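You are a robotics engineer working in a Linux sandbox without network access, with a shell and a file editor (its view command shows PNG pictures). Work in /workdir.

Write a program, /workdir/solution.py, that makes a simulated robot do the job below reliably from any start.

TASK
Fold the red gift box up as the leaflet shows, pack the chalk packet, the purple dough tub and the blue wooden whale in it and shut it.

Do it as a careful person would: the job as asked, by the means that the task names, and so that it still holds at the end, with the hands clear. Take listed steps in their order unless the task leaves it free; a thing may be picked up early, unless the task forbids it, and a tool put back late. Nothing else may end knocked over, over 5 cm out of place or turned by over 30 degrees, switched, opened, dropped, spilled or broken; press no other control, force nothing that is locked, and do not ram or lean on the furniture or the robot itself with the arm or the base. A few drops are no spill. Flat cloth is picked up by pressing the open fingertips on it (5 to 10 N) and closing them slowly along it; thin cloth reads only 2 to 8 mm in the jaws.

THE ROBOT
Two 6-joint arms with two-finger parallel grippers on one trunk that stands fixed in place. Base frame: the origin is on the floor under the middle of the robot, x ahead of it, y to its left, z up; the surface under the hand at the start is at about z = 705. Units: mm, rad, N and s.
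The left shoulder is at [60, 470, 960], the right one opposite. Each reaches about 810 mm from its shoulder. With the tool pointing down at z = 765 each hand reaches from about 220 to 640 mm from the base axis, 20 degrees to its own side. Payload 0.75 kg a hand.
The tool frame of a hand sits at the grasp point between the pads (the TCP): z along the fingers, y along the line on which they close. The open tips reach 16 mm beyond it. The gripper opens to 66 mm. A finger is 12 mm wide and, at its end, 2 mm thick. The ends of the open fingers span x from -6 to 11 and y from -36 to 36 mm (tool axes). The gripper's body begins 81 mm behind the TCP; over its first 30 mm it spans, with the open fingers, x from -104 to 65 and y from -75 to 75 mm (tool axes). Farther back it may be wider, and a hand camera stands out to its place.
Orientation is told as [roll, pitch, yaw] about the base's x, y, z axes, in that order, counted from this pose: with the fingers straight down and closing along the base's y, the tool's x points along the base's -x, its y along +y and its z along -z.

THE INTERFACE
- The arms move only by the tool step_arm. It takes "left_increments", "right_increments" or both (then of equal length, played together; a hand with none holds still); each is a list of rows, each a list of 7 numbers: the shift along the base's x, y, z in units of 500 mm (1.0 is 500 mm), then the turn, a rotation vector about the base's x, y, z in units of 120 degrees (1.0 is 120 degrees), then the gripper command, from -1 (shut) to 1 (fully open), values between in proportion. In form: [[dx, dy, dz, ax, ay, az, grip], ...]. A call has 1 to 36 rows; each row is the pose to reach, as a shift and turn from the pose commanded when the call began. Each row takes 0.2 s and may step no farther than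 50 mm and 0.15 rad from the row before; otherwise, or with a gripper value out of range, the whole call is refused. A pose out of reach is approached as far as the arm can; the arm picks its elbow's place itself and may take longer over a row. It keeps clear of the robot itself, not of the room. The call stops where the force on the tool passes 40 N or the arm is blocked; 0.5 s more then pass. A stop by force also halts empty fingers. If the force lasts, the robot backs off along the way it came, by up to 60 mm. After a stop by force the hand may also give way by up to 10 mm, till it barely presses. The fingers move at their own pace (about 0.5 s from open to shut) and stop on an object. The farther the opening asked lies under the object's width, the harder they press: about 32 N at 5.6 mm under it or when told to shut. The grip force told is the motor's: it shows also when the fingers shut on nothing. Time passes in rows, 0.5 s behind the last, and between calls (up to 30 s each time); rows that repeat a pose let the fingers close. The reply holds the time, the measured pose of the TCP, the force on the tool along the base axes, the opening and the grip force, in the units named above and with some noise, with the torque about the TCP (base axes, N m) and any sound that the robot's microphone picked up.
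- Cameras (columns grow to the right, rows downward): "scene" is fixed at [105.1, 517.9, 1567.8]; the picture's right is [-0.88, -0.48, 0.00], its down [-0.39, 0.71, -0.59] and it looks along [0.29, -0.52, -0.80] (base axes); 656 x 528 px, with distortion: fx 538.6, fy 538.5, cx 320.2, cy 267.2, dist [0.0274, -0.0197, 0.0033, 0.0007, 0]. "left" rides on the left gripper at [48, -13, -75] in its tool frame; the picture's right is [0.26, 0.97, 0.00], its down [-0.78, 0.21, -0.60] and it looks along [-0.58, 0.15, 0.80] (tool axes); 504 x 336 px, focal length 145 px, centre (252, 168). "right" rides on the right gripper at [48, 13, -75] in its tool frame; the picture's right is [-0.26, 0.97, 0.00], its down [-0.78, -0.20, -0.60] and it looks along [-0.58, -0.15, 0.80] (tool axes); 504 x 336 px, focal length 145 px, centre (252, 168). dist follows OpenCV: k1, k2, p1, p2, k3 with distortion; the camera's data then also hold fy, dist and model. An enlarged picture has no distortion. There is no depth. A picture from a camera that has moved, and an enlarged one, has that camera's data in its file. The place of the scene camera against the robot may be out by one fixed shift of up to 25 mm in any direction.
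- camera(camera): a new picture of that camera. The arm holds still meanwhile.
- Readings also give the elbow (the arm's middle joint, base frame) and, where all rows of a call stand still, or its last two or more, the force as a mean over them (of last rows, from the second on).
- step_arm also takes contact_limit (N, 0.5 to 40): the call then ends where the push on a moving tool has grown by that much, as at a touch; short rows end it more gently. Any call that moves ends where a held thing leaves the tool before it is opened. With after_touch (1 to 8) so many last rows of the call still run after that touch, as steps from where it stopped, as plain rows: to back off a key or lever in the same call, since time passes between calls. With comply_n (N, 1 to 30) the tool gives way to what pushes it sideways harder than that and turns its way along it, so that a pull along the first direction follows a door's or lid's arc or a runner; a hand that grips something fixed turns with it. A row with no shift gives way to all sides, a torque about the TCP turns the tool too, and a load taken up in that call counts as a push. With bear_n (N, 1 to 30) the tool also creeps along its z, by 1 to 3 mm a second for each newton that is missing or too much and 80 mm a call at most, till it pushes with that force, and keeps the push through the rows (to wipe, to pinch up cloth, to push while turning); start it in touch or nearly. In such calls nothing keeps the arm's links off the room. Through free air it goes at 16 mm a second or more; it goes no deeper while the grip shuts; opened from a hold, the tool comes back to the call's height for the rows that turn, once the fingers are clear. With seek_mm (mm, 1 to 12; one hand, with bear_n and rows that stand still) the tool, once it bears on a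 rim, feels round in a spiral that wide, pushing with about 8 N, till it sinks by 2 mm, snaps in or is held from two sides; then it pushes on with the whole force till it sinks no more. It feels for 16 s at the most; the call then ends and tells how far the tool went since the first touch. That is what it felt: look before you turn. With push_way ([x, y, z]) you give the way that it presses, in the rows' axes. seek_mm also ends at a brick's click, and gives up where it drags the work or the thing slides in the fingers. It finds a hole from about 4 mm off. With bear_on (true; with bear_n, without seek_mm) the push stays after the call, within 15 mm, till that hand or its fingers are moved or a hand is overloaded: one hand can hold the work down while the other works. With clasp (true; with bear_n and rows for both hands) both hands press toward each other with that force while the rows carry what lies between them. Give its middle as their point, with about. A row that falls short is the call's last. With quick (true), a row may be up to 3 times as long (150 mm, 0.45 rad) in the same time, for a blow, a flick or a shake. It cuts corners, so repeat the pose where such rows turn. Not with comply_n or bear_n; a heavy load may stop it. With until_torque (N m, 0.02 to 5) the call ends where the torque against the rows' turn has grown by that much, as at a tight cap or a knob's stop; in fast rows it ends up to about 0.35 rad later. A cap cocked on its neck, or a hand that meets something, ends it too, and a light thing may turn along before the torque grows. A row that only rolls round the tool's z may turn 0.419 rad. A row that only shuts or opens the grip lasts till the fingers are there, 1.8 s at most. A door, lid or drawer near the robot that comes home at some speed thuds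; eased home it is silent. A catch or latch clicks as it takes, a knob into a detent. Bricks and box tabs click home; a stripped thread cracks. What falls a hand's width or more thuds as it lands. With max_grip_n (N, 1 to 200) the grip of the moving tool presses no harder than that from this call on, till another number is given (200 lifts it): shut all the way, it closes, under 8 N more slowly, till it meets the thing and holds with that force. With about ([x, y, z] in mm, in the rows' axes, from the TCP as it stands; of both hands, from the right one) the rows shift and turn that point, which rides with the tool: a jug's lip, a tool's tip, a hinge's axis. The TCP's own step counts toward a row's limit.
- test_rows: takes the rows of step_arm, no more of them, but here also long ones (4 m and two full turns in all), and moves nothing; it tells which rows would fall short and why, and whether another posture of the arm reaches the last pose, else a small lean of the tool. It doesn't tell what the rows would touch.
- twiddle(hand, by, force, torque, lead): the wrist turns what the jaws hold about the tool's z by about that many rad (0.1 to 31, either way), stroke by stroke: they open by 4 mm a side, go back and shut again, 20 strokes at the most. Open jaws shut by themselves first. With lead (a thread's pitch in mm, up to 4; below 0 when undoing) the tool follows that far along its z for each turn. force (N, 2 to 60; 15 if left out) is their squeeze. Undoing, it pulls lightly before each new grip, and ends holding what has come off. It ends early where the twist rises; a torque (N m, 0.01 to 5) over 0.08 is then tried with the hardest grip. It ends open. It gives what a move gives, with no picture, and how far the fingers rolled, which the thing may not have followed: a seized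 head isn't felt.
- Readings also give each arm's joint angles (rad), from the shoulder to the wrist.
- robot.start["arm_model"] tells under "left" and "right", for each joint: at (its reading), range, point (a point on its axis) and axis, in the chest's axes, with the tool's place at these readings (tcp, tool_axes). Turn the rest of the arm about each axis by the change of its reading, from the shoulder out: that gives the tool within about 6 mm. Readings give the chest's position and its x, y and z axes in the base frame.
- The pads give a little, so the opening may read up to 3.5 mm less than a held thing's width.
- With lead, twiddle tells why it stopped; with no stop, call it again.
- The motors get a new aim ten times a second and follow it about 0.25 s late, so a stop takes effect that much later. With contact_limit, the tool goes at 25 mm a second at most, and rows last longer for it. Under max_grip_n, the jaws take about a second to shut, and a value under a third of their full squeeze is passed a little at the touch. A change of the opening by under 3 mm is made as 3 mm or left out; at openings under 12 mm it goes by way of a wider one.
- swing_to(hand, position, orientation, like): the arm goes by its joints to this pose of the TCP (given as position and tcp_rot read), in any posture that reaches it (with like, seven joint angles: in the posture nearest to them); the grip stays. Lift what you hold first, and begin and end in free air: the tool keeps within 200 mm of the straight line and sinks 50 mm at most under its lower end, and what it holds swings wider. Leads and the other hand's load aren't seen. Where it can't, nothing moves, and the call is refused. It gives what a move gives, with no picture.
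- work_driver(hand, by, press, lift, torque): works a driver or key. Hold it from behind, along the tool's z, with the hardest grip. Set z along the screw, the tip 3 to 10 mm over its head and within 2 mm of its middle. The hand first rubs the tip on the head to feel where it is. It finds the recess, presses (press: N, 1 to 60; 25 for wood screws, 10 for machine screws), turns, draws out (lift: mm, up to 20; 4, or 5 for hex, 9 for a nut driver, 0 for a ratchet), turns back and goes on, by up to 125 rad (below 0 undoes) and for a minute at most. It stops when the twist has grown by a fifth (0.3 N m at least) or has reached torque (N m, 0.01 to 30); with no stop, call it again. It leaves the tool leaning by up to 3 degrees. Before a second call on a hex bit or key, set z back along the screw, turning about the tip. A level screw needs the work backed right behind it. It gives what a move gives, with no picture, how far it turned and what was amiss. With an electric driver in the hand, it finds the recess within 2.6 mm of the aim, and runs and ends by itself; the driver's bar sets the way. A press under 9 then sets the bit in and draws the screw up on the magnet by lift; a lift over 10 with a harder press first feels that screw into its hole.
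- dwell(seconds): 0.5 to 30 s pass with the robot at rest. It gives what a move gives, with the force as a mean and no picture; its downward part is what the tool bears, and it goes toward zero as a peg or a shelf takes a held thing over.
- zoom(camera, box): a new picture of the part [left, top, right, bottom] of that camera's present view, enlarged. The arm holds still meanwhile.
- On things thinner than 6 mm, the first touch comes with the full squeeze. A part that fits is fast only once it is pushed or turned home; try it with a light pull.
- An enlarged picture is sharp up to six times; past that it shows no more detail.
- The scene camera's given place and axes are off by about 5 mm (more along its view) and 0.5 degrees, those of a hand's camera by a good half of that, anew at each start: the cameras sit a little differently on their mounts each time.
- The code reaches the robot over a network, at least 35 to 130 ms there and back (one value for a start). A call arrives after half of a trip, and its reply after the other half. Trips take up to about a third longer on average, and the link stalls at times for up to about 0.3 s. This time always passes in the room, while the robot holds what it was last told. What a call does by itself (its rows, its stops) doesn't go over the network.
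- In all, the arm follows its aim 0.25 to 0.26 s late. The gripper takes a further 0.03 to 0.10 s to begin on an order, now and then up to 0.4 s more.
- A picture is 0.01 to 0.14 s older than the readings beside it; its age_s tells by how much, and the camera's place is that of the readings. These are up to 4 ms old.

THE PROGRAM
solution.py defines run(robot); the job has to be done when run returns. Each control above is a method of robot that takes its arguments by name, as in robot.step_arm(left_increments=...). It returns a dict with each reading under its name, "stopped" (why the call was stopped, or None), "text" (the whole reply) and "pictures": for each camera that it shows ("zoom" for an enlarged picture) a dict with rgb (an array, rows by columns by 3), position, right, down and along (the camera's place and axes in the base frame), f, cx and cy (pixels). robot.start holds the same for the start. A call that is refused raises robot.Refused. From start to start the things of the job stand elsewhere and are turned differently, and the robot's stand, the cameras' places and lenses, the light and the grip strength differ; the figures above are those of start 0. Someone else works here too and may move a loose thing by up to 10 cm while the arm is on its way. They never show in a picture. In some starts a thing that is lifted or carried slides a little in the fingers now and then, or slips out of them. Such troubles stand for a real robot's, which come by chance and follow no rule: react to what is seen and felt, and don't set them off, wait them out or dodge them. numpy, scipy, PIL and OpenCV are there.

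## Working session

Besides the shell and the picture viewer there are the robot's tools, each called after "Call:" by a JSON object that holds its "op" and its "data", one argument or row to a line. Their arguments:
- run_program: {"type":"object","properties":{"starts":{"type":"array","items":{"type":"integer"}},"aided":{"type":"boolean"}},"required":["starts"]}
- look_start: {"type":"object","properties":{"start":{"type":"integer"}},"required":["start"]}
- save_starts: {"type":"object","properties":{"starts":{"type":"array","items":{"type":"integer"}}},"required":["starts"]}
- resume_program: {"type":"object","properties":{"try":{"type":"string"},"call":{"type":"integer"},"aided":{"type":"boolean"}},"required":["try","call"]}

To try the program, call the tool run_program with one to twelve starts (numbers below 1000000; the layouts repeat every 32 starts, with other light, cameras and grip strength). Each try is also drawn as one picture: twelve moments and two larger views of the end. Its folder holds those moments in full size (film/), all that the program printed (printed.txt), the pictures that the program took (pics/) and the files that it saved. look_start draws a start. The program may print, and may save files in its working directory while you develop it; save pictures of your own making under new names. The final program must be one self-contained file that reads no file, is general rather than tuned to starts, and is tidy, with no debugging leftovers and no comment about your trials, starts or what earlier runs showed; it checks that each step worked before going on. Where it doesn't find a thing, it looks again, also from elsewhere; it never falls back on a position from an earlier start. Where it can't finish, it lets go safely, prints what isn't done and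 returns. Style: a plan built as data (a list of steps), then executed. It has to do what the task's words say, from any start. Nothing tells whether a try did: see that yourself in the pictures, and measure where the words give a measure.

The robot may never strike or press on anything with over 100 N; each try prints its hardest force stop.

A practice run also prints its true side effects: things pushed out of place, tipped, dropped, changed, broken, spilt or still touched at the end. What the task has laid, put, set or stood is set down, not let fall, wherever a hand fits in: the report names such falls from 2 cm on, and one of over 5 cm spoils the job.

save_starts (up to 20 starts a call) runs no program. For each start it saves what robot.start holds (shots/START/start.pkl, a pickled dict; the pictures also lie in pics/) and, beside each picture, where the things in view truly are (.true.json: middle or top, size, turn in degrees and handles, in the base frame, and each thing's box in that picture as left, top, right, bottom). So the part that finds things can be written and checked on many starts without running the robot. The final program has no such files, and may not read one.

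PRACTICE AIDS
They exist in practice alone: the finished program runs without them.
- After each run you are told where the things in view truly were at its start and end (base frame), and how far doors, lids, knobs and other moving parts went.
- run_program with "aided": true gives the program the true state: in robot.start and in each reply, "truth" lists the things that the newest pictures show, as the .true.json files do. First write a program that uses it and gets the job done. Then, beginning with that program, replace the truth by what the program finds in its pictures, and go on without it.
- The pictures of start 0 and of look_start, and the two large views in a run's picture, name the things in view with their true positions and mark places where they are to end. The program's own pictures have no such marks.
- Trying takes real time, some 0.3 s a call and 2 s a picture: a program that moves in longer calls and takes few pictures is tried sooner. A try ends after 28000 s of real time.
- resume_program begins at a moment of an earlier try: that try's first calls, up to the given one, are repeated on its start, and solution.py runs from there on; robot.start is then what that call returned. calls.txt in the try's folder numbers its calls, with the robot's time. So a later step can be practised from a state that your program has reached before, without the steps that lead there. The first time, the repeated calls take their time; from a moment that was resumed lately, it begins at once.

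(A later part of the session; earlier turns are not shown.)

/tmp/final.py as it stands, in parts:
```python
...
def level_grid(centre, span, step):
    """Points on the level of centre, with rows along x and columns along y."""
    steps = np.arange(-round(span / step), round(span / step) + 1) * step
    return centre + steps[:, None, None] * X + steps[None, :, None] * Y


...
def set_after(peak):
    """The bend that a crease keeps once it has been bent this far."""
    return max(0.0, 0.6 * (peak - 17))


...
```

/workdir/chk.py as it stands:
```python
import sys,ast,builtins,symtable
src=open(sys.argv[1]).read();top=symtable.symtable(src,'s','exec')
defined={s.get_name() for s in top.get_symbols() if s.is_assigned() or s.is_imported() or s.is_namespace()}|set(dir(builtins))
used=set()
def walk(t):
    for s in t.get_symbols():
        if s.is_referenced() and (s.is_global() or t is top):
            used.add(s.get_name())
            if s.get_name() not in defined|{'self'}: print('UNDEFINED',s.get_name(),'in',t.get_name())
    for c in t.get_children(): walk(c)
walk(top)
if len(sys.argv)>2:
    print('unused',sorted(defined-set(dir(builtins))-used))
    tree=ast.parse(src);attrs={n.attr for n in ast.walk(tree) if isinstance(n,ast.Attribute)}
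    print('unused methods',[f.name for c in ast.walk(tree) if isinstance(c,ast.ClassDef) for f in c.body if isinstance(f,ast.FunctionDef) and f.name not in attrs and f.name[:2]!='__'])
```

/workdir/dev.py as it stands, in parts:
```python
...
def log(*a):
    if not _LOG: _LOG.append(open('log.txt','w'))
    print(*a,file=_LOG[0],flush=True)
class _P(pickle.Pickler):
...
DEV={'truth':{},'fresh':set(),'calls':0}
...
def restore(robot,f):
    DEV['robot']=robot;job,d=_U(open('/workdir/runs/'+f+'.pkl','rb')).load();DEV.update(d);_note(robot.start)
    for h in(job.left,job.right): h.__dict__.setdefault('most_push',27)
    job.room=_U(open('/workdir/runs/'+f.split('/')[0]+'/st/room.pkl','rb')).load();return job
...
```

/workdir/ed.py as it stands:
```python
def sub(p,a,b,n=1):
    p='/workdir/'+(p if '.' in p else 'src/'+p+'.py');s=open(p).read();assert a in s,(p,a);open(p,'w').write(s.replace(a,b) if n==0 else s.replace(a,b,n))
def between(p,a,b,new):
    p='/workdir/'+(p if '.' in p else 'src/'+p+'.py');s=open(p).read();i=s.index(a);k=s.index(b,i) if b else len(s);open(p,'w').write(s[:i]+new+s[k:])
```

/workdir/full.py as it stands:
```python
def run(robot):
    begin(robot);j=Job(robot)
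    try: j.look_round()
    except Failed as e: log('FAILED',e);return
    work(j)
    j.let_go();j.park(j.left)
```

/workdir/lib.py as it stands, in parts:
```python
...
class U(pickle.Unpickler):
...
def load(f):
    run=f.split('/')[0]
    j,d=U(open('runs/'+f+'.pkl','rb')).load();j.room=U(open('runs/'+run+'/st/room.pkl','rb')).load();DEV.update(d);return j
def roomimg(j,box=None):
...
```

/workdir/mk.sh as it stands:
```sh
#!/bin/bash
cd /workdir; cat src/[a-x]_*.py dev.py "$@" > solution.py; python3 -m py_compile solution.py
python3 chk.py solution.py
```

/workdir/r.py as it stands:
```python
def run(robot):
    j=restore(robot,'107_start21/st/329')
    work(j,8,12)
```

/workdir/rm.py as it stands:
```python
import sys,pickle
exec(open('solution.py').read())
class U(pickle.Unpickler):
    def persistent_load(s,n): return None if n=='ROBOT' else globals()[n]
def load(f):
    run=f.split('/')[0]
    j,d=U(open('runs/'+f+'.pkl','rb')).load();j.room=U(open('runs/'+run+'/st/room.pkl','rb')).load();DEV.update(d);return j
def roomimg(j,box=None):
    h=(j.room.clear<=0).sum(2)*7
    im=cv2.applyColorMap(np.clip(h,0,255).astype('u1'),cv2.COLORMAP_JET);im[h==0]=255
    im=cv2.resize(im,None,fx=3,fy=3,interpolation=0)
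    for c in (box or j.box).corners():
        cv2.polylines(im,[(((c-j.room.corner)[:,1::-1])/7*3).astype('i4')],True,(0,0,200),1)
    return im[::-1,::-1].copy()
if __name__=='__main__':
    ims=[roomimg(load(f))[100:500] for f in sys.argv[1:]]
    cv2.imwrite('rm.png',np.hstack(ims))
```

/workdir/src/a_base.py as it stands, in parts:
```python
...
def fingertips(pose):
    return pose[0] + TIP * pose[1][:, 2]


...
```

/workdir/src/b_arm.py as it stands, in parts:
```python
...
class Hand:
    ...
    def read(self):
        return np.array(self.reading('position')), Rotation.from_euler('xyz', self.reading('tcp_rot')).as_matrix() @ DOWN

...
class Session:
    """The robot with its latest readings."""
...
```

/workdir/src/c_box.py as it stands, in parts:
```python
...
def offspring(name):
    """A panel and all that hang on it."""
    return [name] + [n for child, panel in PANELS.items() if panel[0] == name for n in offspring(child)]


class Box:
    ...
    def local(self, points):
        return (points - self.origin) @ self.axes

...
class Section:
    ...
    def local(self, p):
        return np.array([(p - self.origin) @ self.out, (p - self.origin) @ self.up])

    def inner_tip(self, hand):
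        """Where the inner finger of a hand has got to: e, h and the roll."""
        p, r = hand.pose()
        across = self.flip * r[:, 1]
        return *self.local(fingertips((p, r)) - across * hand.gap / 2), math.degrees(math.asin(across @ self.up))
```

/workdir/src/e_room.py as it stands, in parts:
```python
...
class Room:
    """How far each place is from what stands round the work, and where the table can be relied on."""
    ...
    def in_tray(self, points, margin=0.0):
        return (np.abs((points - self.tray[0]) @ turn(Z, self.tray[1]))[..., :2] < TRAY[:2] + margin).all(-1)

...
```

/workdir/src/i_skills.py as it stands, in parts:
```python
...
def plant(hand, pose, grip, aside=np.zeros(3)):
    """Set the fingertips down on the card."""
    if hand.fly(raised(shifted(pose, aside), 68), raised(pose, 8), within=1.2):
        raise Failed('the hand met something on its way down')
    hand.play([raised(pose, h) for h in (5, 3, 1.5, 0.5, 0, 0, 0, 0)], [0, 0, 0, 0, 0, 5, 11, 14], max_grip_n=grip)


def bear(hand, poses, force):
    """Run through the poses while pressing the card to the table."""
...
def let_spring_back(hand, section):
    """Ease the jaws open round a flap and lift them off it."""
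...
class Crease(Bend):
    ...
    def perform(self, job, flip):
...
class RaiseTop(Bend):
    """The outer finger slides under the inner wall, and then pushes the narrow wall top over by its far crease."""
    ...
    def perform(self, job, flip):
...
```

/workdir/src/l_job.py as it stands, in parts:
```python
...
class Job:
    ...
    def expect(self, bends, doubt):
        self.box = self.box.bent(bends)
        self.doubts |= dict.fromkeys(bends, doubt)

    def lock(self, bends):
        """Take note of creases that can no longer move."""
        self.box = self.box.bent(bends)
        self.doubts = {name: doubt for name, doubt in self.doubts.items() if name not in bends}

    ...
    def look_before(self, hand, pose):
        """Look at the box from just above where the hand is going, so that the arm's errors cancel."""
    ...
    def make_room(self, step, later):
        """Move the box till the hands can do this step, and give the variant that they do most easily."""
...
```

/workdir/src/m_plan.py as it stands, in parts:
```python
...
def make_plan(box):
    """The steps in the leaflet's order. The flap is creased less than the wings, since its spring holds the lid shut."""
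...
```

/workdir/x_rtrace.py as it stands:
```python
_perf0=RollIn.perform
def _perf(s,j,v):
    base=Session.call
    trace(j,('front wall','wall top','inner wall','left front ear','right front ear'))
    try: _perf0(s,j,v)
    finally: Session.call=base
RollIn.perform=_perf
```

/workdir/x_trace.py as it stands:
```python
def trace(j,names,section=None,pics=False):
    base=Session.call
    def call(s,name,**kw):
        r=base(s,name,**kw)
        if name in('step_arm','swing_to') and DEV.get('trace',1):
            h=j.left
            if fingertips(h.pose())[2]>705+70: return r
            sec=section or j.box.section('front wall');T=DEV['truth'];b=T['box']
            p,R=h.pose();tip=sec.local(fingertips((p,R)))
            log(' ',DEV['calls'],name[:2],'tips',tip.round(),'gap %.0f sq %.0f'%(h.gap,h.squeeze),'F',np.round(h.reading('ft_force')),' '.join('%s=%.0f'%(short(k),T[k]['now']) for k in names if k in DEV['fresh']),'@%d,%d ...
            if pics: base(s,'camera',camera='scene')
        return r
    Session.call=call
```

```bash
cd /workdir && python3 - <<'E'
from ed import sub,between
sub('i_skills','''        return box.bends[self.panel] + (box.bends['inner wall'] if self.panel == 'wall top' else 0)
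''','''        return box.bends[self.panel]
''')
between('i_skills','''        rest = max(first, set_after(peak))''','''class RaiseTop''','''        job.expect({self.panel: max(first, set_after(peak))}, 15)
        job.expect({ear: job.box.bends[ear] for ear in offspring(self.panel)[1:] if 'ear' in ear}, 8)
        if self.panel == 'front wall':
            job.lock({'wall top': 45, 'inner wall': 37})    # from above, three bends in a row can't be told apart


''')
sub('i_skills',"job.lock({'inner wall': 36})","job.lock({'inner wall': job.box.bends['inner wall']})")
sub('i_skills',"job.expect({'wall top': 55}, 15)","job.expect({'wall top': 45}, 15)")
sub('m_plan',"RaiseTop('wall top', 80)","RaiseTop('wall top', 43)")
sub('i_skills',"((89.5, 84, 96, 89.5), (86, 80, 62, 89), (55, 60, 50, 83), (48, 55, 35, 81))","((89.5, 82, 98, 89.5), (86, 80, 62, 89), (55, 52, 68, 83), (51, 48, 42, 82))")
sub('i_skills',"""self.STATES, 7)
""","""self.STATES, 7)
            job.lock({'inner wall': job.box.bends['inner wall']})
""")
E
./mk.sh r.py; cat > reroom.py <<'E'
# upgrade saved rooms to the signed map
exec(open('lib.py').read())
import glob
for f in glob.glob('runs/10[2-9]*/st/room.pkl'):
    room=U(open(f,'rb')).load()
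    if room.clear.min()<0: continue
    cells=level_grid(Room.CENTRE,Room.SPAN,Room.CELL);levels=np.arange(0,330,7)
    free=(room.clear>0)|(cells[...,:1]<185)&~room.in_tray(cells)[...,None]
    free&=(levels>=145)|(cells[...,:1]>np.where(levels<35,90,185))
    room.clear=(distance_transform_edt(free,7)-distance_transform_edt(~free,7)).astype('f4')
    _P(open(f,'wb')).dump(room)
E
python3 reroom.py; sed -i "1,2d" sim.py; sed -i "1i import time,glob\nexec(open('lib.py').read())" sim.py; sed -i 's/;DEV.update(d);return j/;DEV.update(d);j.left.most_push=27;return j/' lib.py; python3 sim.py 102_start10 109
```

```text
Traceback (most recent call last):
  File "/workdir/sim.py", line 34, in <module>
    j=load('%s/st/%d'%(d[5:],m));t0=time.time();print(d[9:],'%d,%d/%d'%(*j.box.origin[:2],j.box.yaw),*simulate(j,make_plan(j.box)),'%.0fs'%(time.time()-t0),flush=True)
  File "<string>", line 7, in load
TypeError: 'NoneType' object cannot be interpreted as an integer
```

```bash
cd /workdir && cat > fix.py <<'E'
exec(open('lib.py').read())
import glob
class U0(pickle.Unpickler):
    def persistent_load(s,n): return 0 if n=='ROBOT' else globals()[n]
DEV['robot']=object()
for f in glob.glob('runs/10[2-9]*/st/room.pkl'):
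    room=U0(open(f,'rb')).load()
    with open(f,'wb') as o: _P(o).dump(room)
E
python3 fix.py; python3 sim.py 102_start10 109
```

```text
start10 323,358/-158 0 >363,618/141 1:0.5 >323,458/-173 2 >363,618/156 3 >323,498/-173 4 >383,398/-173 5 6 7 8 >343,498/156 9 >383,398/171 10 11 12 >383,458/-173 13 14 15 16 >383,378/171 ('left', 1, 0, 120) 17 >386,219/-8 R1.1 L2.4 18 L1.0 19 R1.2 L0.8 20 21 7s
start36 452,305/-17 >492,505/-17 0 1 2 3 4 5 6 7 8 9 10 11 >592,385/42 12 13 14 15 16 >452,325/162 ('left', 1, 0, 120) 17 >476,170/-17 R0.6 L1.1 18 R1.0 L1.1 19 R1.0 L0.9 20 21 10s
start42 323,358/-158 0 >363,618/141 1:0.5 >323,458/-173 2 >363,618/156 3 >323,498/-173 4 >383,398/-173 5 6 7 8 >343,498/156 9 >383,398/171 10 11 12 >383,458/-173 13 14 15 16 >383,378/171 ('left', 1, 0, 120) 17 >366,220/-8 R1.4 L2.7 18 L1.1 19 L0.9 20 21 6s
start45 527,332/168 >487,512/168 0 >507,492/153 1 2 3 4 >507,452/-161 5 6 7 8 9 10 11 >587,612/153 12 13 14 15 16 >547,272/153 ('left', 1, 0, 120) 17 >553,305/63 R0.2 L1.4 18 R1.1 L0.9 19 R0.5 L0.6 20 >493,125/3 21 13s
start59 471,398/-178 >431,378/-178 0 1 2 3 4 5 6 7 8 9 10 11 12 >411,478/-178 13 14 15 16 >411,358/166 ('left', 1, 0, 120) 17 >422,201/-13 R1.0 L1.9 18 R1.0 L1.9 19 L0.7 20 21 9s
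```

```bash
cd /workdir && ./mk.sh x_trace.py x_rtrace.py full.py
```

```text
(no output)
```

Call:
{"op": "run_program", "data": {
  "starts": [74,68,1,2,14,28],
  "aided": true
}}

```text
start 74: the program ran to its end; ended at 1678 s after 703 calls; force stops 5, the hardest at 44 N; side effects: none; picture: runs/110_start74/film.png
truly, at the start (base frame, mm): red gift box middle [314.0, 355.0, 706.0], turned -158.0 degrees; chalk packet middle [242.0, -60.0, 720.0], turned 103.0 degrees; red gift box inside top [315.0, 353.0, 708.0], turned -158.0 degrees; purple dough tub middle [326.0, -38.0, 725.0], turned 98.0 degrees; blue wooden whale middle [411.0, -42.0, 720.0], turned 90.0 degrees; red gift box left side middle [422.0, 399.0, 706.0], turned to 0.0 degrees (shut 90.0, open 0.0); red gift box left back ear middle [461.0, 305.0, 706.0], turned to 0.0 degrees (shut 90.0, open 0.0); red gift box back wall middle [352.0, 260.0, 706.0], turned to -0.0 degrees (shut 90.0, open 0.0); red gift box left front ear middle [384.0, 494.0, 706.0], turned to -0.0 degrees (shut 90.0, open 0.0); tray of presents middle [327.0, -48.0, 712.0], turned 98.0 degrees; red gift box front wall middle [275.0, 450.0, 706.0], turned to -0.0 degrees (shut 90.0, open 0.0); gift box leaflet middle [616.0, 423.0, 838.0], turned -81.0 degrees; red gift box lid flap middle [424.0, 85.0, 706.0], turned to 0.0 degrees (shut 90.0, open 0.0); red gift box wall top middle [264.0, 476.0, 706.0], turned to -0.0 degrees (shut 90.0, open 0.0); red gift box right lid wing middle [292.0, 127.0, 706.0], turned to 0.0 degrees (shut 90.0, open 0.0); red gift box right side middle [205.0, 311.0, 706.0], turned to 0.0 degrees (shut 90.0, open 0.0)
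truly, at the end (base frame, mm): red gift box middle [384.0, 551.0, 707.0], turned -1.0 degrees; chalk packet middle [242.0, -82.0, 720.0], turned 97.0 degrees; red gift box inside top [384.0, 552.0, 708.0], turned -1.0 degrees; purple dough tub middle [328.0, -67.0, 725.0], turned 93.0 degrees; blue wooden whale middle [412.0, -79.0, 720.0], turned 85.0 degrees; red gift box wall top middle [382.0, 477.0, 758.0], turned to 81.3 degrees (shut 90.0, open 0.0); red gift box left front ear middle [319.0, 478.0, 733.0], turned to 89.6 degrees (shut 90.0, open 0.0); red gift box left side middle [292.0, 552.0, 732.0], turned to 88.8 degrees (shut 90.0, open 0.0); red gift box inner wall middle [382.0, 481.0, 733.0], turned to 97.8 degrees (shut 90.0, open 0.0); red gift box front wall middle [382.0, 474.0, 732.0], turned to 89.5 degrees (shut 90.0, open 0.0); red gift box left back ear middle [320.0, 635.0, 733.0], turned to 70.6 degrees (shut 90.0, open 0.0); red gift box right side middle [476.0, 549.0, 732.0], turned to 88.8 degrees (shut 90.0, open 0.0); red gift box right back ear middle [449.0, 629.0, 733.0], turned to 77.6 degrees (shut 90.0, open 0.0); sponge middle [485.0, -535.0, 721.0]; red gift box back wall middle [386.0, 653.0, 707.0], turned to -0.0 degrees (shut 90.0, open 0.0); dial middle [485.0, -710.0, 753.0], turned to 0.0 degrees (shut 0.0, open 355.0)
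truly, parts that move: red gift box left side turns from 90 (shut) to 0 (open) degrees: 0 at the start, 0 to 139.9 on the way, 88.8 at the end; red gift box left back ear turns from 90 (shut) to 0 (open) degrees: 0 at the start, -8 to 132.7 on the way, 70.6 at the end; red gift box back wall turns from 90 (shut) to 0 (open) degrees: -0 at the start, -1.4 to 4.3 on the way, -0 at the end; red gift box left front ear turns from 90 (shut) to 0 (open) degrees: -0 at the start, -7.8 to 133.7 on the way, 89.6 at the end; red gift box front wall turns from 90 (shut) to 0 (open) degrees: -0 at the start, -0.2 to 95.4 on the way, 89.5 at the end; red gift box lid flap turns from 90 (shut) to 0 (open) degrees: 0 at the start, 0 to 0.4 on the way, 0.4 at the end; red gift box wall top turns from 90 (shut) to 0 (open) degrees: -0 at the start, -0.3 to 91.6 on the way, 81.3 at the end; red gift box right lid wing turns from 90 (shut) to 0 (open) degrees: 0 at the start, -0.2 to 1 on the way, 0.9 at the end

start 68: the program ran to its end; ended at 948 s after 486 calls; force stops 2, the hardest at 42 N; side effects: none; picture: runs/110_start68/film.png
truly, at the start (base frame, mm): red gift box middle [451.0, 311.0, 706.0], turned -17.0 degrees; chalk packet middle [596.0, -128.0, 720.0], turned -86.0 degrees; red gift box inside top [451.0, 313.0, 708.0], turned -17.0 degrees; purple dough tub middle [510.0, -137.0, 725.0], turned -91.0 degrees; blue wooden whale middle [427.0, -120.0, 720.0], turned -99.0 degrees; red gift box wall top middle [412.0, 186.0, 706.0], turned to -0.0 degrees (shut 90.0, open 0.0); red gift box inner wall middle [404.0, 159.0, 706.0], turned to -0.0 degrees (shut 90.0, open 0.0); red gift box front wall middle [421.0, 214.0, 706.0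], turned to -0.0 degrees (shut 90.0, open 0.0); red gift box left front ear middle [309.0, 248.0, 706.0], turned to -0.0 degrees (shut 90.0, open 0.0); tray of presents middle [510.0, -127.0, 712.0], turned -91.0 degrees; red gift box right front ear middle [532.0, 179.0, 706.0], turned to -0.0 degrees (shut 90.0, open 0.0); red gift box left side middle [339.0, 346.0, 706.0], turned to -0.0 degrees (shut 90.0, open 0.0); red gift box right side middle [563.0, 277.0, 706.0], turned to 0.0 degrees (shut 90.0, open 0.0); red gift box back wall middle [481.0, 409.0, 706.0], turned to -0.0 degrees (shut 90.0, open 0.0); red gift box left back ear middle [370.0, 443.0, 706.0], turned to 0.0 degrees (shut 90.0, open 0.0); middle birch drawer middle [481.0, -178.0, 591.0], slid to 0.0 (shut 0.0, open 304.0)
truly, at the end (base frame, mm): red gift box middle [634.0, 827.0, 728.0], turned -29.0 degrees; chalk packet middle [596.0, -128.0, 720.0], turned -86.0 degrees; red gift box inside top [635.0, 828.0, 729.0], turned -29.0 degrees; purple dough tub middle [510.0, -137.0, 725.0], turned -91.0 degrees; blue wooden whale middle [427.0, -120.0, 720.0], turned -99.0 degrees; red gift box inner wall middle [562.0, 720.0, 770.0], turned to 48.7 degrees (shut 90.0, open 0.0); red gift box wall top middle [568.0, 717.0, 743.0], turned to 31.2 degrees (shut 90.0, open 0.0); glockenspiel mallet middle [612.0, -370.0, 713.0], turned -90.0 degrees; sponge middle [635.0, -585.0, 721.0]; red gift box front wall middle [583.0, 739.0, 734.0], turned to 14.8 degrees (shut 90.0, open 0.0); red gift box left front ear middle [534.0, 792.0, 740.0], turned to 77.8 degrees (shut 90.0, open 0.0); red gift box right front ear middle [645.0, 727.0, 773.0], turned to 73.8 degrees (shut 90.0, open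 0.0)
truly, parts that move: red gift box wall top turns from 90 (shut) to 0 (open) degrees: -0 at the start, -0 to 60.7 on the way, 31.2 at the end; red gift box inner wall turns from 90 (shut) to 0 (open) degrees: -0 at the start, -0 to 90.2 on the way, 48.7 at the end; red gift box front wall turns from 90 (shut) to 0 (open) degrees: -0 at the start, -0.4 to 53.6 on the way, 14.8 at the end; red gift box left front ear turns from 90 (shut) to 0 (open) degrees: -0 at the start, -14.1 to 142.3 on the way, 77.8 at the end; red gift box right front ear turns from 90 (shut) to 0 (open) degrees: -0 at the start, -3.1 to 133.5 on the way, 73.8 at the end; red gift box left side turns from 90 (shut) to 0 (open) degrees: -0 at the start, -0 to 141.3 on the way, 84.3 at the end; red gift box right side turns from 90 (shut) to 0 (open) degrees: 0 at the start, 0 to 136 on the way, 80.9 at the end; red gift box back wall turns from 90 (shut) to 0 (open) degrees: -0 at the start, -11.6 to 0.5 on the way, -0.5 at the end

start 1: the program ran to its end; ended at 426 s after 216 calls; force stops 0; side effects: none; picture: runs/110_start1/film.png
truly, at the start (base frame, mm): red gift box middle [394.0, 283.0, 706.0], turned 177.0 degrees; chalk packet middle [470.0, -182.0, 720.0], turned -91.0 degrees; red gift box inside top [394.0, 281.0, 708.0], turned 177.0 degrees; purple dough tub middle [384.0, -182.0, 725.0], turned -96.0 degrees; blue wooden whale middle [303.0, -158.0, 720.0], turned -104.0 degrees; red gift box lid flap middle [379.0, -8.0, 706.0], turned to 0.0 degrees (shut 90.0, open 0.0); tray of presents middle [385.0, -172.0, 712.0], turned -96.0 degrees; red gift box back wall middle [389.0, 181.0, 706.0], turned to -0.0 degrees (shut 90.0, open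 0.0); red gift box lid middle [384.0, 84.0, 706.0], turned to 0.0 degrees (shut 90.0, open 0.0); red gift box right back ear middle [272.0, 187.0, 706.0], turned to 0.0 degrees (shut 90.0, open 0.0); red gift box right lid wing middle [277.0, 86.0, 706.0], turned to 0.0 degrees (shut 90.0, open 0.0); red gift box right side middle [277.0, 289.0, 706.0], turned to 0.0 degrees (shut 90.0, open 0.0); red gift box left back ear middle [505.0, 175.0, 706.0], turned to 0.0 degrees (shut 90.0, open 0.0); red gift box left lid wing middle [490.0, 75.0, 706.0], turned to 0.0 degrees (shut 90.0, open 0.0); red gift box left side middle [511.0, 277.0, 706.0], turned to 0.0 degrees (shut 90.0, open 0.0); red gift box front wall middle [399.0, 385.0, 706.0], turned to -0.0 degrees (shut 90.0, open 0.0)
truly, at the end (base frame, mm): red gift box middle [294.0, 242.0, 707.0], turned 90.0 degrees; chalk packet middle [470.0, -182.0, 720.0], turned -91.0 degrees; red gift box inside top [293.0, 242.0, 708.0], turned 90.0 degrees; purple dough tub middle [384.0, -182.0, 725.0], turned -96.0 degrees; blue wooden whale middle [303.0, -158.0, 720.0], turned -104.0 degrees; red gift box right side middle [295.0, 336.0, 732.0], turned to 84.1 degrees (shut 90.0, open 0.0); red gift box right front ear middle [394.0, 322.0, 733.0], turned to 27.5 degrees (shut 90.0, open 0.0); glockenspiel mallet middle [512.0, -420.0, 713.0], turned -90.0 degrees; red gift box right back ear middle [193.0, 339.0, 732.0], turned to -3.7 degrees (shut 90.0, open 0.0); sponge middle [535.0, -635.0, 721.0]; toy glockenspiel middle [600.0, -420.0, 718.0], turned -90.0 degrees; red gift box front wall middle [397.0, 241.0, 707.0], turned to 0.1 degrees (shut 90.0, open 0.0); red gift box wall top middle [426.0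, 241.0, 707.0], turned to 0.7 degrees (shut 90.0, open 0.0); red gift box inner wall middle [454.0, 241.0, 707.0], turned to 0.3 degrees (shut 90.0, open 0.0); red gift box back wall middle [192.0, 243.0, 706.0], turned to -0.9 degrees (shut 90.0, open 0.0); dial middle [535.0, -810.0, 753.0], turned to 0.0 degrees (shut 0.0, open 355.0)
truly, parts that move: red gift box lid flap turns from 90 (shut) to 0 (open) degrees: 0 at the start, 0 to 0 on the way, 0 at the end; red gift box back wall turns from 90 (shut) to 0 (open) degrees: -0 at the start, -0.9 to 0.2 on the way, -0.9 at the end; red gift box lid turns from 90 (shut) to 0 (open) degrees: 0 at the start, -0.1 to 0.2 on the way, -0 at the end; red gift box right back ear turns from 90 (shut) to 0 (open) degrees: 0 at the start, -15.7 to 0.1 on the way, -3.7 at the end; red gift box right lid wing turns from 90 (shut) to 0 (open) degrees: 0 at the start, 0 to 0.2 on the way, 0.1 at the end; red gift box right side turns from 90 (shut) to 0 (open) degrees: 0 at the start, 0 to 142 on the way, 84.1 at the end; red gift box left back ear turns from 90 (shut) to 0 (open) degrees: 0 at the start, -9.6 to 0.1 on the way, -0.2 at the end; red gift box left lid wing turns from 90 (shut) to 0 (open) degrees: 0 at the start, 0 to 0.1 on the way, 0.1 at the end

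start 2: the program ran to its end; ended at 982 s after 465 calls; force stops 0; side effects: gift box flap is still touched; picture: runs/110_start2/film.png
truly, at the start (base frame, mm): red gift box middle [489.0, 360.0, 706.0], turned 161.0 degrees; chalk packet middle [572.0, -105.0, 720.0], turned -92.0 degrees; red gift box inside top [488.0, 358.0, 708.0], turned 161.0 degrees; purple dough tub middle [486.0, -104.0, 725.0], turned -97.0 degrees; blue wooden whale middle [405.0, -79.0, 720.0], turned -105.0 degrees; red gift box right lid wing middle [323.0, 202.0, 706.0], turned to 0.0 degrees (shut 90.0, open 0.0); red gift box lid middle [425.0, 171.0, 706.0], turned to -0.0 degrees (shut 90.0, open 0.0); red gift box right back ear middle [345.0, 301.0, 706.0], turned to 0.0 degrees (shut 90.0, open 0.0); red gift box back wall middle [456.0, 263.0, 706.0], turned to -0.0 degrees (shut 90.0, open 0.0); tray of presents middle [487.0, -94.0, 712.0], turned -97.0 degrees; red gift box lid flap middle [395.0, 84.0, 706.0], turned to 0.0 degrees (shut 90.0, open 0.0); red gift box right side middle [378.0, 398.0, 706.0], turned to 0.0 degrees (shut 90.0, open 0.0); red gift box left lid wing middle [525.0, 134.0, 706.0], turned to 0.0 degrees (shut 90.0, open 0.0); red gift box left back ear middle [567.0, 226.0, 706.0], turned to 0.0 degrees (shut 90.0, open 0.0); red gift box left side middle [600.0, 323.0, 706.0], turned to 0.0 degrees (shut 90.0, open 0.0); red gift box right front ear middle [411.0, 495.0, 706.0], turned to -0.0 degrees (shut 90.0, open 0.0)
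truly, at the end (base frame, mm): red gift box middle [355.0, 408.0, 751.0], turned 67.0 degrees; chalk packet middle [572.0, -105.0, 720.0], turned -92.0 degrees; red gift box inside top [354.0, 408.0, 753.0], turned 67.0 degrees; purple dough tub middle [486.0, -104.0, 725.0], turned -97.0 degrees; blue wooden whale middle [405.0, -79.0, 720.0], turned -105.0 degrees; red gift box right lid wing middle [250.0, 568.0, 877.0], turned to 0.8 degrees (shut 90.0, open 0.0); red gift box lid middle [211.0, 469.0, 875.0], turned to 2.3 degrees (shut 90.0, open 0.0); red gift box right back ear middle [338.0, 488.0, 820.0], turned to 79.3 degrees (shut 90.0, open 0.0); red gift box back wall middle [279.0, 440.0, 812.0], turned to 2.4 degrees (shut 90.0, open 0.0); red gift box left back ear middle [282.0, 365.0, 823.0], turned to 70.3 degrees (shut 90.0, open 0.0); red gift box right side middle [405.0, 489.0, 772.0], turned to 83.3 degrees (shut 90.0, open 0.0); red gift box left lid wing middle [168.0, 371.0, 877.0], turned to 1.2 degrees (shut 90.0, open 0.0); red gift box left side middle [332.0, 315.0, 772.0], turned to 83.7 degrees (shut 90.0, open 0.0); red gift box right front ear middle [454.0, 438.0, 729.0], turned to 81.1 degrees (shut 90.0, open 0.0); red gift box inner wall middle [450.0, 368.0, 743.0], turned to 75.7 degrees (shut 90.0, open 0.0); red gift box front wall middle [435.0, 374.0, 712.0], turned to 48.1 degrees (shut 90.0, open 0.0)
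truly, parts that move: red gift box right lid wing turns from 90 (shut) to 0 (open) degrees: 0 at the start, 0 to 0.8 on the way, 0.8 at the end; red gift box lid turns from 90 (shut) to 0 (open) degrees: -0 at the start, -1 to 3 on the way, 2.3 at the end; red gift box right back ear turns from 90 (shut) to 0 (open) degrees: 0 at the start, -10.8 to 144.6 on the way, 79.3 at the end; red gift box back wall turns from 90 (shut) to 0 (open) degrees: -0 at the start, -2.2 to 3.6 on the way, 2.4 at the end; red gift box lid flap turns from 90 (shut) to 0 (open) degrees: 0 at the start, 0 to 0.8 on the way, 0.8 at the end; red gift box right side turns from 90 (shut) to 0 (open) degrees: 0 at the start, 0 to 139.8 on the way, 83.3 at the end; red gift box left lid wing turns from 90 (shut) to 0 (open) degrees: 0 at the start, 0 to 1.2 on the way, 1.2 at the end; red gift box left back ear turns from 90 (shut) to 0 (open) degrees: 0 at the start, -17.6 to 130 on the way, 70.3 at the end

start 14: the program ran to its end; ended at 2118 s after 1034 calls; force stops 0; side effects: none; picture: runs/110_start14/film.png
truly, at the start (base frame, mm): red gift box middle [320.0, 302.0, 706.0], turned -171.0 degrees; chalk packet middle [424.0, -116.0, 720.0], turned -79.0 degrees; red gift box inside top [320.0, 300.0, 708.0], turned -171.0 degrees; purple dough tub middle [339.0, -135.0, 725.0], turned -84.0 degrees; blue wooden whale middle [255.0, -128.0, 720.0], turned -92.0 degrees; red gift box lid flap middle [364.0, 13.0, 706.0], turned to 0.0 degrees (shut 90.0, open 0.0); tray of presents middle [338.0, -125.0, 712.0], turned -84.0 degrees; red gift box left side middle [436.0, 319.0, 706.0], turned to 0.0 degrees (shut 90.0, open 0.0); red gift box front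 wall middle [304.0, 403.0, 706.0], turned to -0.0 degrees (shut 90.0, open 0.0); red gift box lid middle [350.0, 105.0, 706.0], turned to 0.0 degrees (shut 90.0, open 0.0); red gift box back wall middle [335.0, 201.0, 706.0], turned to -0.0 degrees (shut 90.0, open 0.0); red gift box wall top middle [300.0, 431.0, 706.0], turned to -0.0 degrees (shut 90.0, open 0.0); red gift box right lid wing middle [245.0, 86.0, 706.0], turned to 0.0 degrees (shut 90.0, open 0.0); red gift box left front ear middle [420.0, 421.0, 706.0], turned to -0.0 degrees (shut 90.0, open 0.0); red gift box left back ear middle [451.0, 219.0, 706.0], turned to 0.0 degrees (shut 90.0, open 0.0); red gift box right side middle [204.0, 284.0, 706.0], turned to 0.0 degrees (shut 90.0, open 0.0)
truly, at the end (base frame, mm): red gift box middle [360.0, 202.0, 706.0], turned -11.0 degrees; chalk packet middle [325.0, 208.0, 718.0], turned -101.0 degrees; red gift box inside top [360.0, 204.0, 708.0], turned -11.0 degrees; purple dough tub middle [403.0, 237.0, 723.0], turned 54.0 degrees; blue wooden whale middle [386.0, 175.0, 718.0], turned -9.0 degrees; red gift box lid flap middle [371.0, 257.0, 882.0], turned to 84.7 degrees (shut 90.0, open 0.0); red gift box lid middle [378.0, 293.0, 816.0], turned to 52.4 degrees (shut 90.0, open 0.0); red gift box left lid wing middle [291.0, 291.0, 814.0], turned to 96.1 degrees (shut 90.0, open 0.0); sponge middle [485.0, -585.0, 721.0]; red gift box right lid wing middle [457.0, 258.0, 814.0], turned to 96.3 degrees (shut 90.0, open 0.0); glockenspiel mallet middle [462.0, -370.0, 713.0], turned -90.0 degrees; red gift box left back ear middle [312.0, 287.0, 732.0], turned to 88.5 degrees (shut 90.0, open 0.0); red gift box back wall middle [378.0, 293.0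, 726.0], turned to 50.5 degrees (shut 90.0, open 0.0); red gift box right back ear middle [436.0, 263.0, 732.0], turned to 88.4 degrees (shut 90.0, open 0.0); gift box leaflet middle [643.0, 389.0, 838.0], turned -82.0 degrees; toy glockenspiel middle [550.0, -370.0, 718.0], turned -90.0 degrees
truly, parts that move: red gift box lid flap turns from 90 (shut) to 0 (open) degrees: 0 at the start, 0 to 152 on the way, 84.7 at the end; red gift box left side turns from 90 (shut) to 0 (open) degrees: 0 at the start, 0 to 146.2 on the way, 89.5 at the end; red gift box front wall turns from 90 (shut) to 0 (open) degrees: -0 at the start, -0.2 to 98.5 on the way, 89.5 at the end; red gift box lid turns from 90 (shut) to 0 (open) degrees: 0 at the start, -0.3 to 91.4 on the way, 52.4 at the end; red gift box back wall turns from 90 (shut) to 0 (open) degrees: -0 at the start, -1.2 to 90.6 on the way, 50.5 at the end; red gift box wall top turns from 90 (shut) to 0 (open) degrees: -0 at the start, -0.2 to 91 on the way, 81.5 at the end; red gift box right lid wing turns from 90 (shut) to 0 (open) degrees: 0 at the start, 0 to 161 on the way, 96.3 at the end; red gift box left front ear turns from 90 (shut) to 0 (open) degrees: -0 at the start, -23.5 to 127.7 on the way, 89.6 at the end

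start 28: the program ran to its end; ended at 941 s after 506 calls; force stops 1, the hardest at 45 N; side effects: none; picture: runs/110_start28/film.png
truly, at the start (base frame, mm): red gift box middle [315.0, 407.0, 706.0], turned -150.0 degrees; chalk packet middle [425.0, -67.0, 720.0], turned -87.0 degrees; red gift box inside top [316.0, 406.0, 708.0], turned -150.0 degrees; purple dough tub middle [338.0, -74.0, 725.0], turned -92.0 degrees; blue wooden whale middle [256.0, -56.0, 720.0], turned -100.0 degrees; tray of presents middle [339.0, -64.0, 712.0], turned -92.0 degrees; red gift box back wall middle [366.0, 318.0, 706.0], turned to -0.0 degrees (shut 90.0, open 0.0); red gift box right lid wing middle [324.0, 179.0, 706.0], turned to 0.0 degrees (shut 90.0, open 0.0); blue cylinder block middle [558.0, -43.0, 724.0], turned -73.0 degrees; red gift box lid flap middle [460.0, 154.0, 706.0], turned to 0.0 degrees (shut 90.0, open 0.0); blue stacking ring middle [535.0, 80.0, 714.0], turned -90.0 degrees; red gift box right side middle [214.0, 349.0, 706.0], turned to 0.0 degrees (shut 90.0, open 0.0); red gift box left side middle [417.0, 465.0, 706.0], turned to 0.0 degrees (shut 90.0, open 0.0); red gift box right back ear middle [264.0, 261.0, 706.0], turned to 0.0 degrees (shut 90.0, open 0.0); red gift box front wall middle [265.0, 496.0, 706.0], turned to -0.0 degrees (shut 90.0, open 0.0); red gift box left back ear middle [468.0, 377.0, 706.0], turned to 0.0 degrees (shut 90.0, open 0.0)
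truly, at the end (base frame, mm): red gift box middle [349.0, 358.0, 707.0], turned -172.0 degrees; chalk packet middle [425.0, -67.0, 720.0], turned -87.0 degrees; red gift box inside top [350.0, 357.0, 708.0], turned -172.0 degrees; purple dough tub middle [338.0, -74.0, 725.0], turned -92.0 degrees; blue wooden whale middle [256.0, -56.0, 720.0], turned -100.0 degrees; red gift box inner wall middle [330.0, 497.0, 741.0], turned to 43.6 degrees (shut 90.0, open 0.0); red gift box right front ear middle [270.0, 433.0, 735.0], turned to 65.2 degrees (shut 90.0, open 0.0); red gift box left front ear middle [402.0, 449.0, 734.0], turned to 72.6 degrees (shut 90.0, open 0.0); red gift box wall top middle [331.0, 487.0, 715.0], turned to 23.7 degrees (shut 90.0, open 0.0); red gift box front wall middle [335.0, 459.0, 710.0], turned to 7.5 degrees (shut 90.0, open 0.0); red gift box left side middle [441.0, 372.0, 732.0], turned to 86.6 degrees (shut 90.0, open 0.0); sponge middle [485.0, -535.0, 721.0]; red gift box right side middle [256.0, 345.0, 732.0], turned to 83.2 degrees (shut 90.0, open 0.0); dial middle [485.0, -710.0, 753.0], turned to 0.0 degrees (shut 0.0, open 355.0); glockenspiel mallet middle [462.0, -320.0, 713.0], turned -90.0 degrees; red gift box left back ear middle [427.0, 285.0, 734.0], turned to 69.0 degrees (shut 90.0, open 0.0)
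truly, parts that move: red gift box back wall turns from 90 (shut) to 0 (open) degrees: -0 at the start, -0.4 to 0.7 on the way, -0.1 at the end; red gift box right lid wing turns from 90 (shut) to 0 (open) degrees: 0 at the start, 0 to 0.3 on the way, 0.3 at the end; red gift box lid flap turns from 90 (shut) to 0 (open) degrees: 0 at the start, 0 to 0 on the way, 0 at the end; red gift box right side turns from 90 (shut) to 0 (open) degrees: 0 at the start, 0 to 140 on the way, 83.2 at the end; red gift box left side turns from 90 (shut) to 0 (open) degrees: 0 at the start, 0 to 145.1 on the way, 86.6 at the end; red gift box right back ear turns from 90 (shut) to 0 (open) degrees: 0 at the start, -7.9 to 123.1 on the way, 67.7 at the end; red gift box front wall turns from 90 (shut) to 0 (open) degrees: -0 at the start, -0.2 to 50.4 on the way, 7.5 at the end; red gift box left back ear turns from 90 (shut) to 0 (open) degrees: 0 at the start, -24.8 to 129.7 on the way, 69 at the end
```

```bash
cd /workdir; ./brief.sh 110 | cut -c1-330
```

```text
#### 110_start1
0@71 ls: |e1.0 25/25 19/25 |e1.0 39/43 |e1.0 81/84
1@128 rs: >424,286,178 . |e1.0 ~ 24/27 |e0.9 85/84
2@172 lfe: |e0.7 76/74
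3@188 rfe: |e2.4 REJS0.05 REJS0.19 REJS0.53 REJS0.37 {FAILED the box is not to be seen} {lfe=74 ls=74 rfe=28 rs=84 @294,242,707 y90 t0}
#### 110_start14
0@71 ls: >337,323,-172 . |e1.0 23/23 17/23 |e1.0 37/42 |e0.8 83/87
1@133 rs: >383,601,146 . |e0.9 25/26 |e0.9 ~ 79/81
2@182 lfe: >336,602,176 . >330,600,177 . |e1.6 85/69
3@227 rfe: >363,325,521 . |e1.4 ~ 80/78
4@259 lbe: |e2.4 70/71
5@277 rbe: >355,369,196 . |e0.9 78/80
6@308 iw: |e1.4 ~ 18/18 |e1.3 ~ 29/30 |e1.3 40/39
7@360 wt: |e1.4 ~ wt=43/50 |e1.6 wt=89/50
8@389 fw: |e1.5 15/0 |e1.6 25/19 |e1.4 ~ 38/37 |e1.6 44/53 |e1.8 46/55
9@473 ls: |e1.9 85/87
10@491 rs: >386,390,181 . |e1.1 79/82
11@522 rtfwo: |e2.4 {told 2 0.93 iw=40 lbe=70 ls=88 rbe=78 rfe=82 rs=82 wt=50 @404,382,706 y-178 t0} fw=55/?,wt=63/50,iw=68/40 |e2.4 {told 2 0.94 iw=40 lbe=70 lfe=86 ls=88 rbe=78 rfe=82 rs=82 wt=50 @406,375,706 y-177 t0} fw=55/?,wt=63/50,iw=68/40 |e2.4 [569 ['heard: click, click']] .
12@575 llw: >380,389,-178 . |e1.0 28/33 30/33 |e0.9 89/93 |e0.7 92/96
13@639 rlw: |e0.7 31/34 |e0.6 98/97
14@666 lf: |e1.1 34/34 |e1.4 86/84
15@693 lbe: |e1.9 91/91
16@711 rbe: |e3.2 89/90
17@728 bw: >378,378,167 . |e0.8 [752 ['the left wrist leant on something, up to 4 N']] [753 ['the left wrist leant on something, up to 4 N']] 46/45
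18@765 ptcp: >356,201,348 . |e2.2 f right lean 0 roll 0 f . |e2.2 f left lean -18 roll 0 f- {MISHAP 825 the chalk packet is not where it was} . |e2.2 f left lean 18 roll 0 f .
19@859 ptpdt: |e2.7 f right lean 0 roll 0 f . |e2.7 f left lean 0 roll 0 f .
20@922 ptbww: |e2.7 f right lean 0 roll -8 f . |e2.7 f left lean 0 roll 0 f .
21@990 stl: >350,208,-12 . |e1.3 {told 0 0.65 bw=50 fw=90 iw=98 lbe=88 lfe=90 llw=96 ls=90 l=52 lf=85 rlw=96 wt=82 @360,202,706 y-11 t0} {inspect 1033 0.65 0.46 0.29 0.11 0.11 0.17 True bw=50 fw=90 iw=98 lbe=88 lfe=90 llw=96 ls=90 l=52 lf=85 rlw=96 wt=82 @360,202,706 y-11 t0}
1033 end {bw=50 fw=90 iw=98 lbe=88 lfe=90 llw=96 ls=90 l=52 lf=85 rlw=96 wt=82 @360,202,706 y-11 t0}
#### 110_start2
0@70 ls: >467,488,161 . |e1.0 11/9 |e0.8 27/32 26/32 |e0.9 48/51 |e0.6 86/85
1@155 rs: |e0.8 26/28 |e0.7 84/83
2@182 lfe: |e1.2 86/71
3@200 rfe: |e2.3 ~ 78/78
4@215 lbe: |e1.7 71/72
5@233 rbe: |e1.7 ~ 79/81
6@249 iw: |e1.4 16/18 |e1.3 28/31 |e1.5 35/40
7@295 wt: |e2.1 wt=39/31,iw=37/46 |e2.2 wt=44/35,iw=37/46
8@323 fw: |e2.2 39/19 |e2.0 32/34 |e1.9 46/54
9@376 ls: |e1.5 83/85
10@394 rs: |e2.4 83/83
11@412 rtfwo: |e2.4 ~ {told 3 0.01 bw=-2 fw=90 iw=125 lbe=70 lfe=90 ls=89 rbe=79 rfe=90 rs=88 wt=35 @376,284,1042 y148 t4} REJS0.00 TILT REJS0.08 TILT REJS0.18 [463 ['heard: thud']] REJS0.33 TILT {FAILED the box is not to be seen} {bw=3 iw=76 lbe=70 lfe=82 llw=1 ls=84 l=3 rbe=79 rs=83 @343,403,752 y73 t37}
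#### 110_start28
0@61 ls: |e0.5 23/27 21/27 |e0.4 ~ 44/48 |e0.1 84/87
1@107 rs: >379,612,152 . >398,408,183 . |e0.7 24/27 |e0.9 ~ 84/83
2@162 lfe: >346,403,-178 . >346,405,-178 . |e1.4 72/73
3@212 rfe: >386,385,170 . |e1.5 64/66
4@244 lbe: |e1.3 70/70
5@262 rbe: |e0.9 67/69
6@278 iw: |e1.9 13/19 |e2.1 28/31 |e2.1 39/42
7@322 wt: |e2.5 [332 row 4 45 N] wt=0/1 |e2.5 wt=57/53
8@350 fw: |e2.6 56/19
9@365 ls: >386,434,502 REJS0.73 . |e1.0 88/87
10@397 rs: |e1.3 80/84
11@411 rtfwo: >351,436,188 . |e2.0 {told 0 0.68 fw=8 iw=44 lbe=69 lfe=73 ls=87 rbe=68 rfe=65 rs=83 @349,358,707 y-172 t0} REJS0.75 fw=89/?,wt=82/? |e2.4 REJl0.43 REJS0.26 {MISHAP 478 the box is not where it was} REJS0.75 fw=89/?,wt=82/? |e2.4 REJl0.35 REJS0.36 {MISHAP 487 the box is not where it was} fw=93/?,wt=81/? |e2.4 REJl0.
#### 110_start68
0@65 rs: >472,486,-17 . |e1.0 28/27 26/27 |e0.9 81/80
1@109 ls: |e0.9 ~ 24/28 |e0.9 85/84
2@140 rfe: |e2.0 ~ 75/75
3@159 lfe: |e1.5 ~ 79/79
4@178 rbe: |e1.6 74/75
5@194 lbe: |e2.4 ~ 76/77
6@213 iw: |e1.3 20/19 |e1.3 31/31 |e1.3 45/44
7@257 wt: |e2.3 ~ wt=34/29 |e3.0 wt=46/31
8@286 fw: |e1.9 48/24
9@300 rs: |e1.8 REJS0.65 82/81
10@321 ls: |e1.6 REJS0.65 84/85
11@342 rtfwo: |e2.7 REJl0.41 fw=5/8,wt=45/31,iw=37/48 [358 row 7 42 N] [366 row 9 41 N] {told 3 0.58 fw=14 iw=49 lbe=76 lfe=78 ls=84 rbe=74 rfe=74 rs=81 wt=31 @504,614,706 y-20 t0} REJS0.75 fw=47/14,wt=46/?,iw=42/49 |e2.5 {told 3 0.61 fw=14 iw=49 lbe=76 lfe=78 ls=84 rbe=74 rfe=74 rs=81 wt=31 @546,732,707 y-19 t0} REJS0.71 fw=23/
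#### 110_start74
0@67 ls: |e0.7 29/25 21/25 |e0.7 27/37 27/37 |e0.8 ~ 79/83
1@124 rs: >361,619,143 . |e0.4 25/27 |e0.7 ~ 80/82
2@167 lfe: >332,410,188 . |e1.1 86/74
3@196 rfe: >344,402,171 . |e0.2 59/59
4@223 lbe: |e2.6 72/72
5@237 rbe: >347,362,207 . |e1.1 78/79
6@266 iw: >335,383,189 . |e2.2 15/18 |e2.1 ~ 33/30 |e2.2 40/38
7@328 wt: |e2.2 [334 row 5 44 N] wt=-2/1 |e2.2 [346 row 5 43 N] wt=-2/1 |e2.1 ~ wt=57/53
8@364 fw: |e2.3 [373 row 3 40 N] [374 row 5 40 N] [375 row 7 43 N] 25/0 |e1.9 33/23 |e2.0 ~ 44/42 |e2.2 48/54
9@425 ls: |e1.2 83/83
10@439 rs: >338,283,-2 . >336,283,358 . |e1.6 82/82
11@483 rtfwo: |e2.4 ~ [501 ['heard: click, click']] .
12@507 llw: >329,568,342 . |e1.0 30/33 |e1.0 98/96
13@548 rlw: |e1.1 45/0 |e1.1 48/0 |e0.8 46/1 |e0.8 48/0 >346,554,-3 . |e1.1 47/0 |e1.1 45/1 |e1.1 45/0 |e1.1 48/1 |e1.1 46/1 {FAILED it has not worked in several tries} {lbe=71 llw=96 ls=89 rbe=78 rs=89 @384,551,707 y-1 t0}
```

```bash
cd /workdir && cat > x_top.py <<'E'
def _bear_split(hand,poses,force,n=3,first=14):
    bear(hand,poses[:first],force)
    for i in range(first,len(poses),n): bear(hand,poses[i:i+n],force)
def _rt(self,job,flip):
    hand = job.left
    job.look_before(hand, self.poses(job.box, flip)[0])
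    section, poses = job.box.section('wall top', flip), self.poses(job.box, flip)
    base=Session.call;trace(job,('front wall','wall top','inner wall'),section)
    plant(hand, poses[0], 16, 18 * section.out)
    _bear_split(hand, poses, 25)
    let_spring_back(hand, section)
    Session.call=base
RaiseTop.perform=_rt
E
cat > r.py <<'E'
def run(robot):
    j=restore(robot,'110_start68/st/257')
    s=make_plan(DEV['box0'])[7];v=j.make_room(s,[]);s.perform(j,v)
    log([ (j.box.section('wall top',v).local(fingertips(p)).round().tolist(),round(p[2])) for p in s.poses(j.box,v)[13::3]])
E
./mk.sh x_trace.py x_top.py r.py; python3 - <<'E'
from ed import sub
sub('x_trace.py',"'tips',tip.round(),'gap %.0f sq %.0f'%(h.gap,h.squeeze)","'tips',tip.round(),'in %.1f %.1f r%.0f'%sec.inner_tip(h),'gap %.1f sq %.0f'%(h.gap,h.squeeze)")
E
./mk.sh x_trace.py x_top.py r.py
```

```text
(no output)
```

Call:
{"op": "resume_program", "data": {
  "try": "110_start68",
  "call": 257,
  "aided": true
}}

```text
start 68: the program ran to its end; ended at 555 s after 18 calls; force stops 0; side effects: none; picture: runs/111_start68/film.png
truly, at the start (base frame, mm): red gift box middle [451.0, 311.0, 706.0], turned -17.0 degrees; chalk packet middle [596.0, -128.0, 720.0], turned -86.0 degrees; red gift box inside top [451.0, 313.0, 708.0], turned -17.0 degrees; purple dough tub middle [510.0, -137.0, 725.0], turned -91.0 degrees; blue wooden whale middle [427.0, -120.0, 720.0], turned -99.0 degrees; red gift box wall top middle [412.0, 186.0, 706.0], turned to -0.0 degrees (shut 90.0, open 0.0); red gift box inner wall middle [404.0, 159.0, 706.0], turned to -0.0 degrees (shut 90.0, open 0.0); red gift box front wall middle [421.0, 214.0, 706.0], turned to -0.0 degrees (shut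 90.0, open 0.0); red gift box left front ear middle [309.0, 248.0, 706.0], turned to -0.0 degrees (shut 90.0, open 0.0); tray of presents middle [510.0, -127.0, 712.0], turned -91.0 degrees; red gift box right front ear middle [532.0, 179.0, 706.0], turned to -0.0 degrees (shut 90.0, open 0.0); red gift box left side middle [339.0, 346.0, 706.0], turned to -0.0 degrees (shut 90.0, open 0.0); red gift box right side middle [563.0, 277.0, 706.0], turned to 0.0 degrees (shut 90.0, open 0.0); red gift box back wall middle [481.0, 409.0, 706.0], turned to -0.0 degrees (shut 90.0, open 0.0); red gift box left back ear middle [370.0, 443.0, 706.0], turned to 0.0 degrees (shut 90.0, open 0.0); middle birch drawer middle [481.0, -178.0, 591.0], slid to 0.0 (shut 0.0, open 304.0)
truly, at the end (base frame, mm): red gift box middle [452.0, 467.0, 707.0], turned -20.0 degrees; chalk packet middle [596.0, -128.0, 720.0], turned -86.0 degrees; red gift box inside top [453.0, 468.0, 708.0], turned -20.0 degrees; purple dough tub middle [510.0, -137.0, 725.0], turned -91.0 degrees; blue wooden whale middle [427.0, -120.0, 720.0], turned -99.0 degrees; red gift box inner wall middle [405.0, 337.0, 734.0], turned to 59.0 degrees (shut 90.0, open 0.0); red gift box wall top middle [407.0, 344.0, 708.0], turned to 21.6 degrees (shut 90.0, open 0.0); red gift box front wall middle [417.0, 371.0, 707.0], turned to 0.0 degrees (shut 90.0, open 0.0); red gift box left front ear middle [358.0, 417.0, 739.0], turned to 79.1 degrees (shut 90.0, open 0.0); red gift box right front ear middle [492.0, 366.0, 739.0], turned to 74.7 degrees (shut 90.0, open 0.0); red gift box left side middle [359.0, 501.0, 731.0], turned to 72.7 degrees (shut 90.0, open 0.0); red gift box right side middle [545.0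, 433.0, 731.0], turned to 73.2 degrees (shut 90.0, open 0.0); red gift box left back ear middle [411.0, 567.0, 739.0], turned to 76.0 degrees (shut 90.0, open 0.0); left birch drawer middle [481.0, 244.0, 591.0], slid to 0.0 (shut 0.0, open 304.0); red gift box right back ear middle [548.0, 518.0, 739.0], turned to 74.3 degrees (shut 90.0, open 0.0); red gift box back wall middle [487.0, 563.0, 707.0], turned to -0.0 degrees (shut 90.0, open 0.0)
truly, parts that move: red gift box wall top turns from 90 (shut) to 0 (open) degrees: -0 at the start, -0 to 44.4 on the way, 21.6 at the end; red gift box inner wall turns from 90 (shut) to 0 (open) degrees: -0 at the start, -0 to 108.5 on the way, 59 at the end; red gift box front wall turns from 90 (shut) to 0 (open) degrees: -0 at the start, -0.4 to 2.1 on the way, 0 at the end; red gift box left front ear turns from 90 (shut) to 0 (open) degrees: -0 at the start, -14.1 to 142.3 on the way, 79.1 at the end; red gift box right front ear turns from 90 (shut) to 0 (open) degrees: -0 at the start, -3.1 to 133.5 on the way, 74.7 at the end; red gift box left side turns from 90 (shut) to 0 (open) degrees: -0 at the start, -0 to 141.3 on the way, 72.7 at the end; red gift box right side turns from 90 (shut) to 0 (open) degrees: 0 at the start, 0 to 136 on the way, 73.2 at the end; red gift box back wall turns from 90 (shut) to 0 (open) degrees: -0 at the start, -1.2 to 0.2 on the way, -0 at the end
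```

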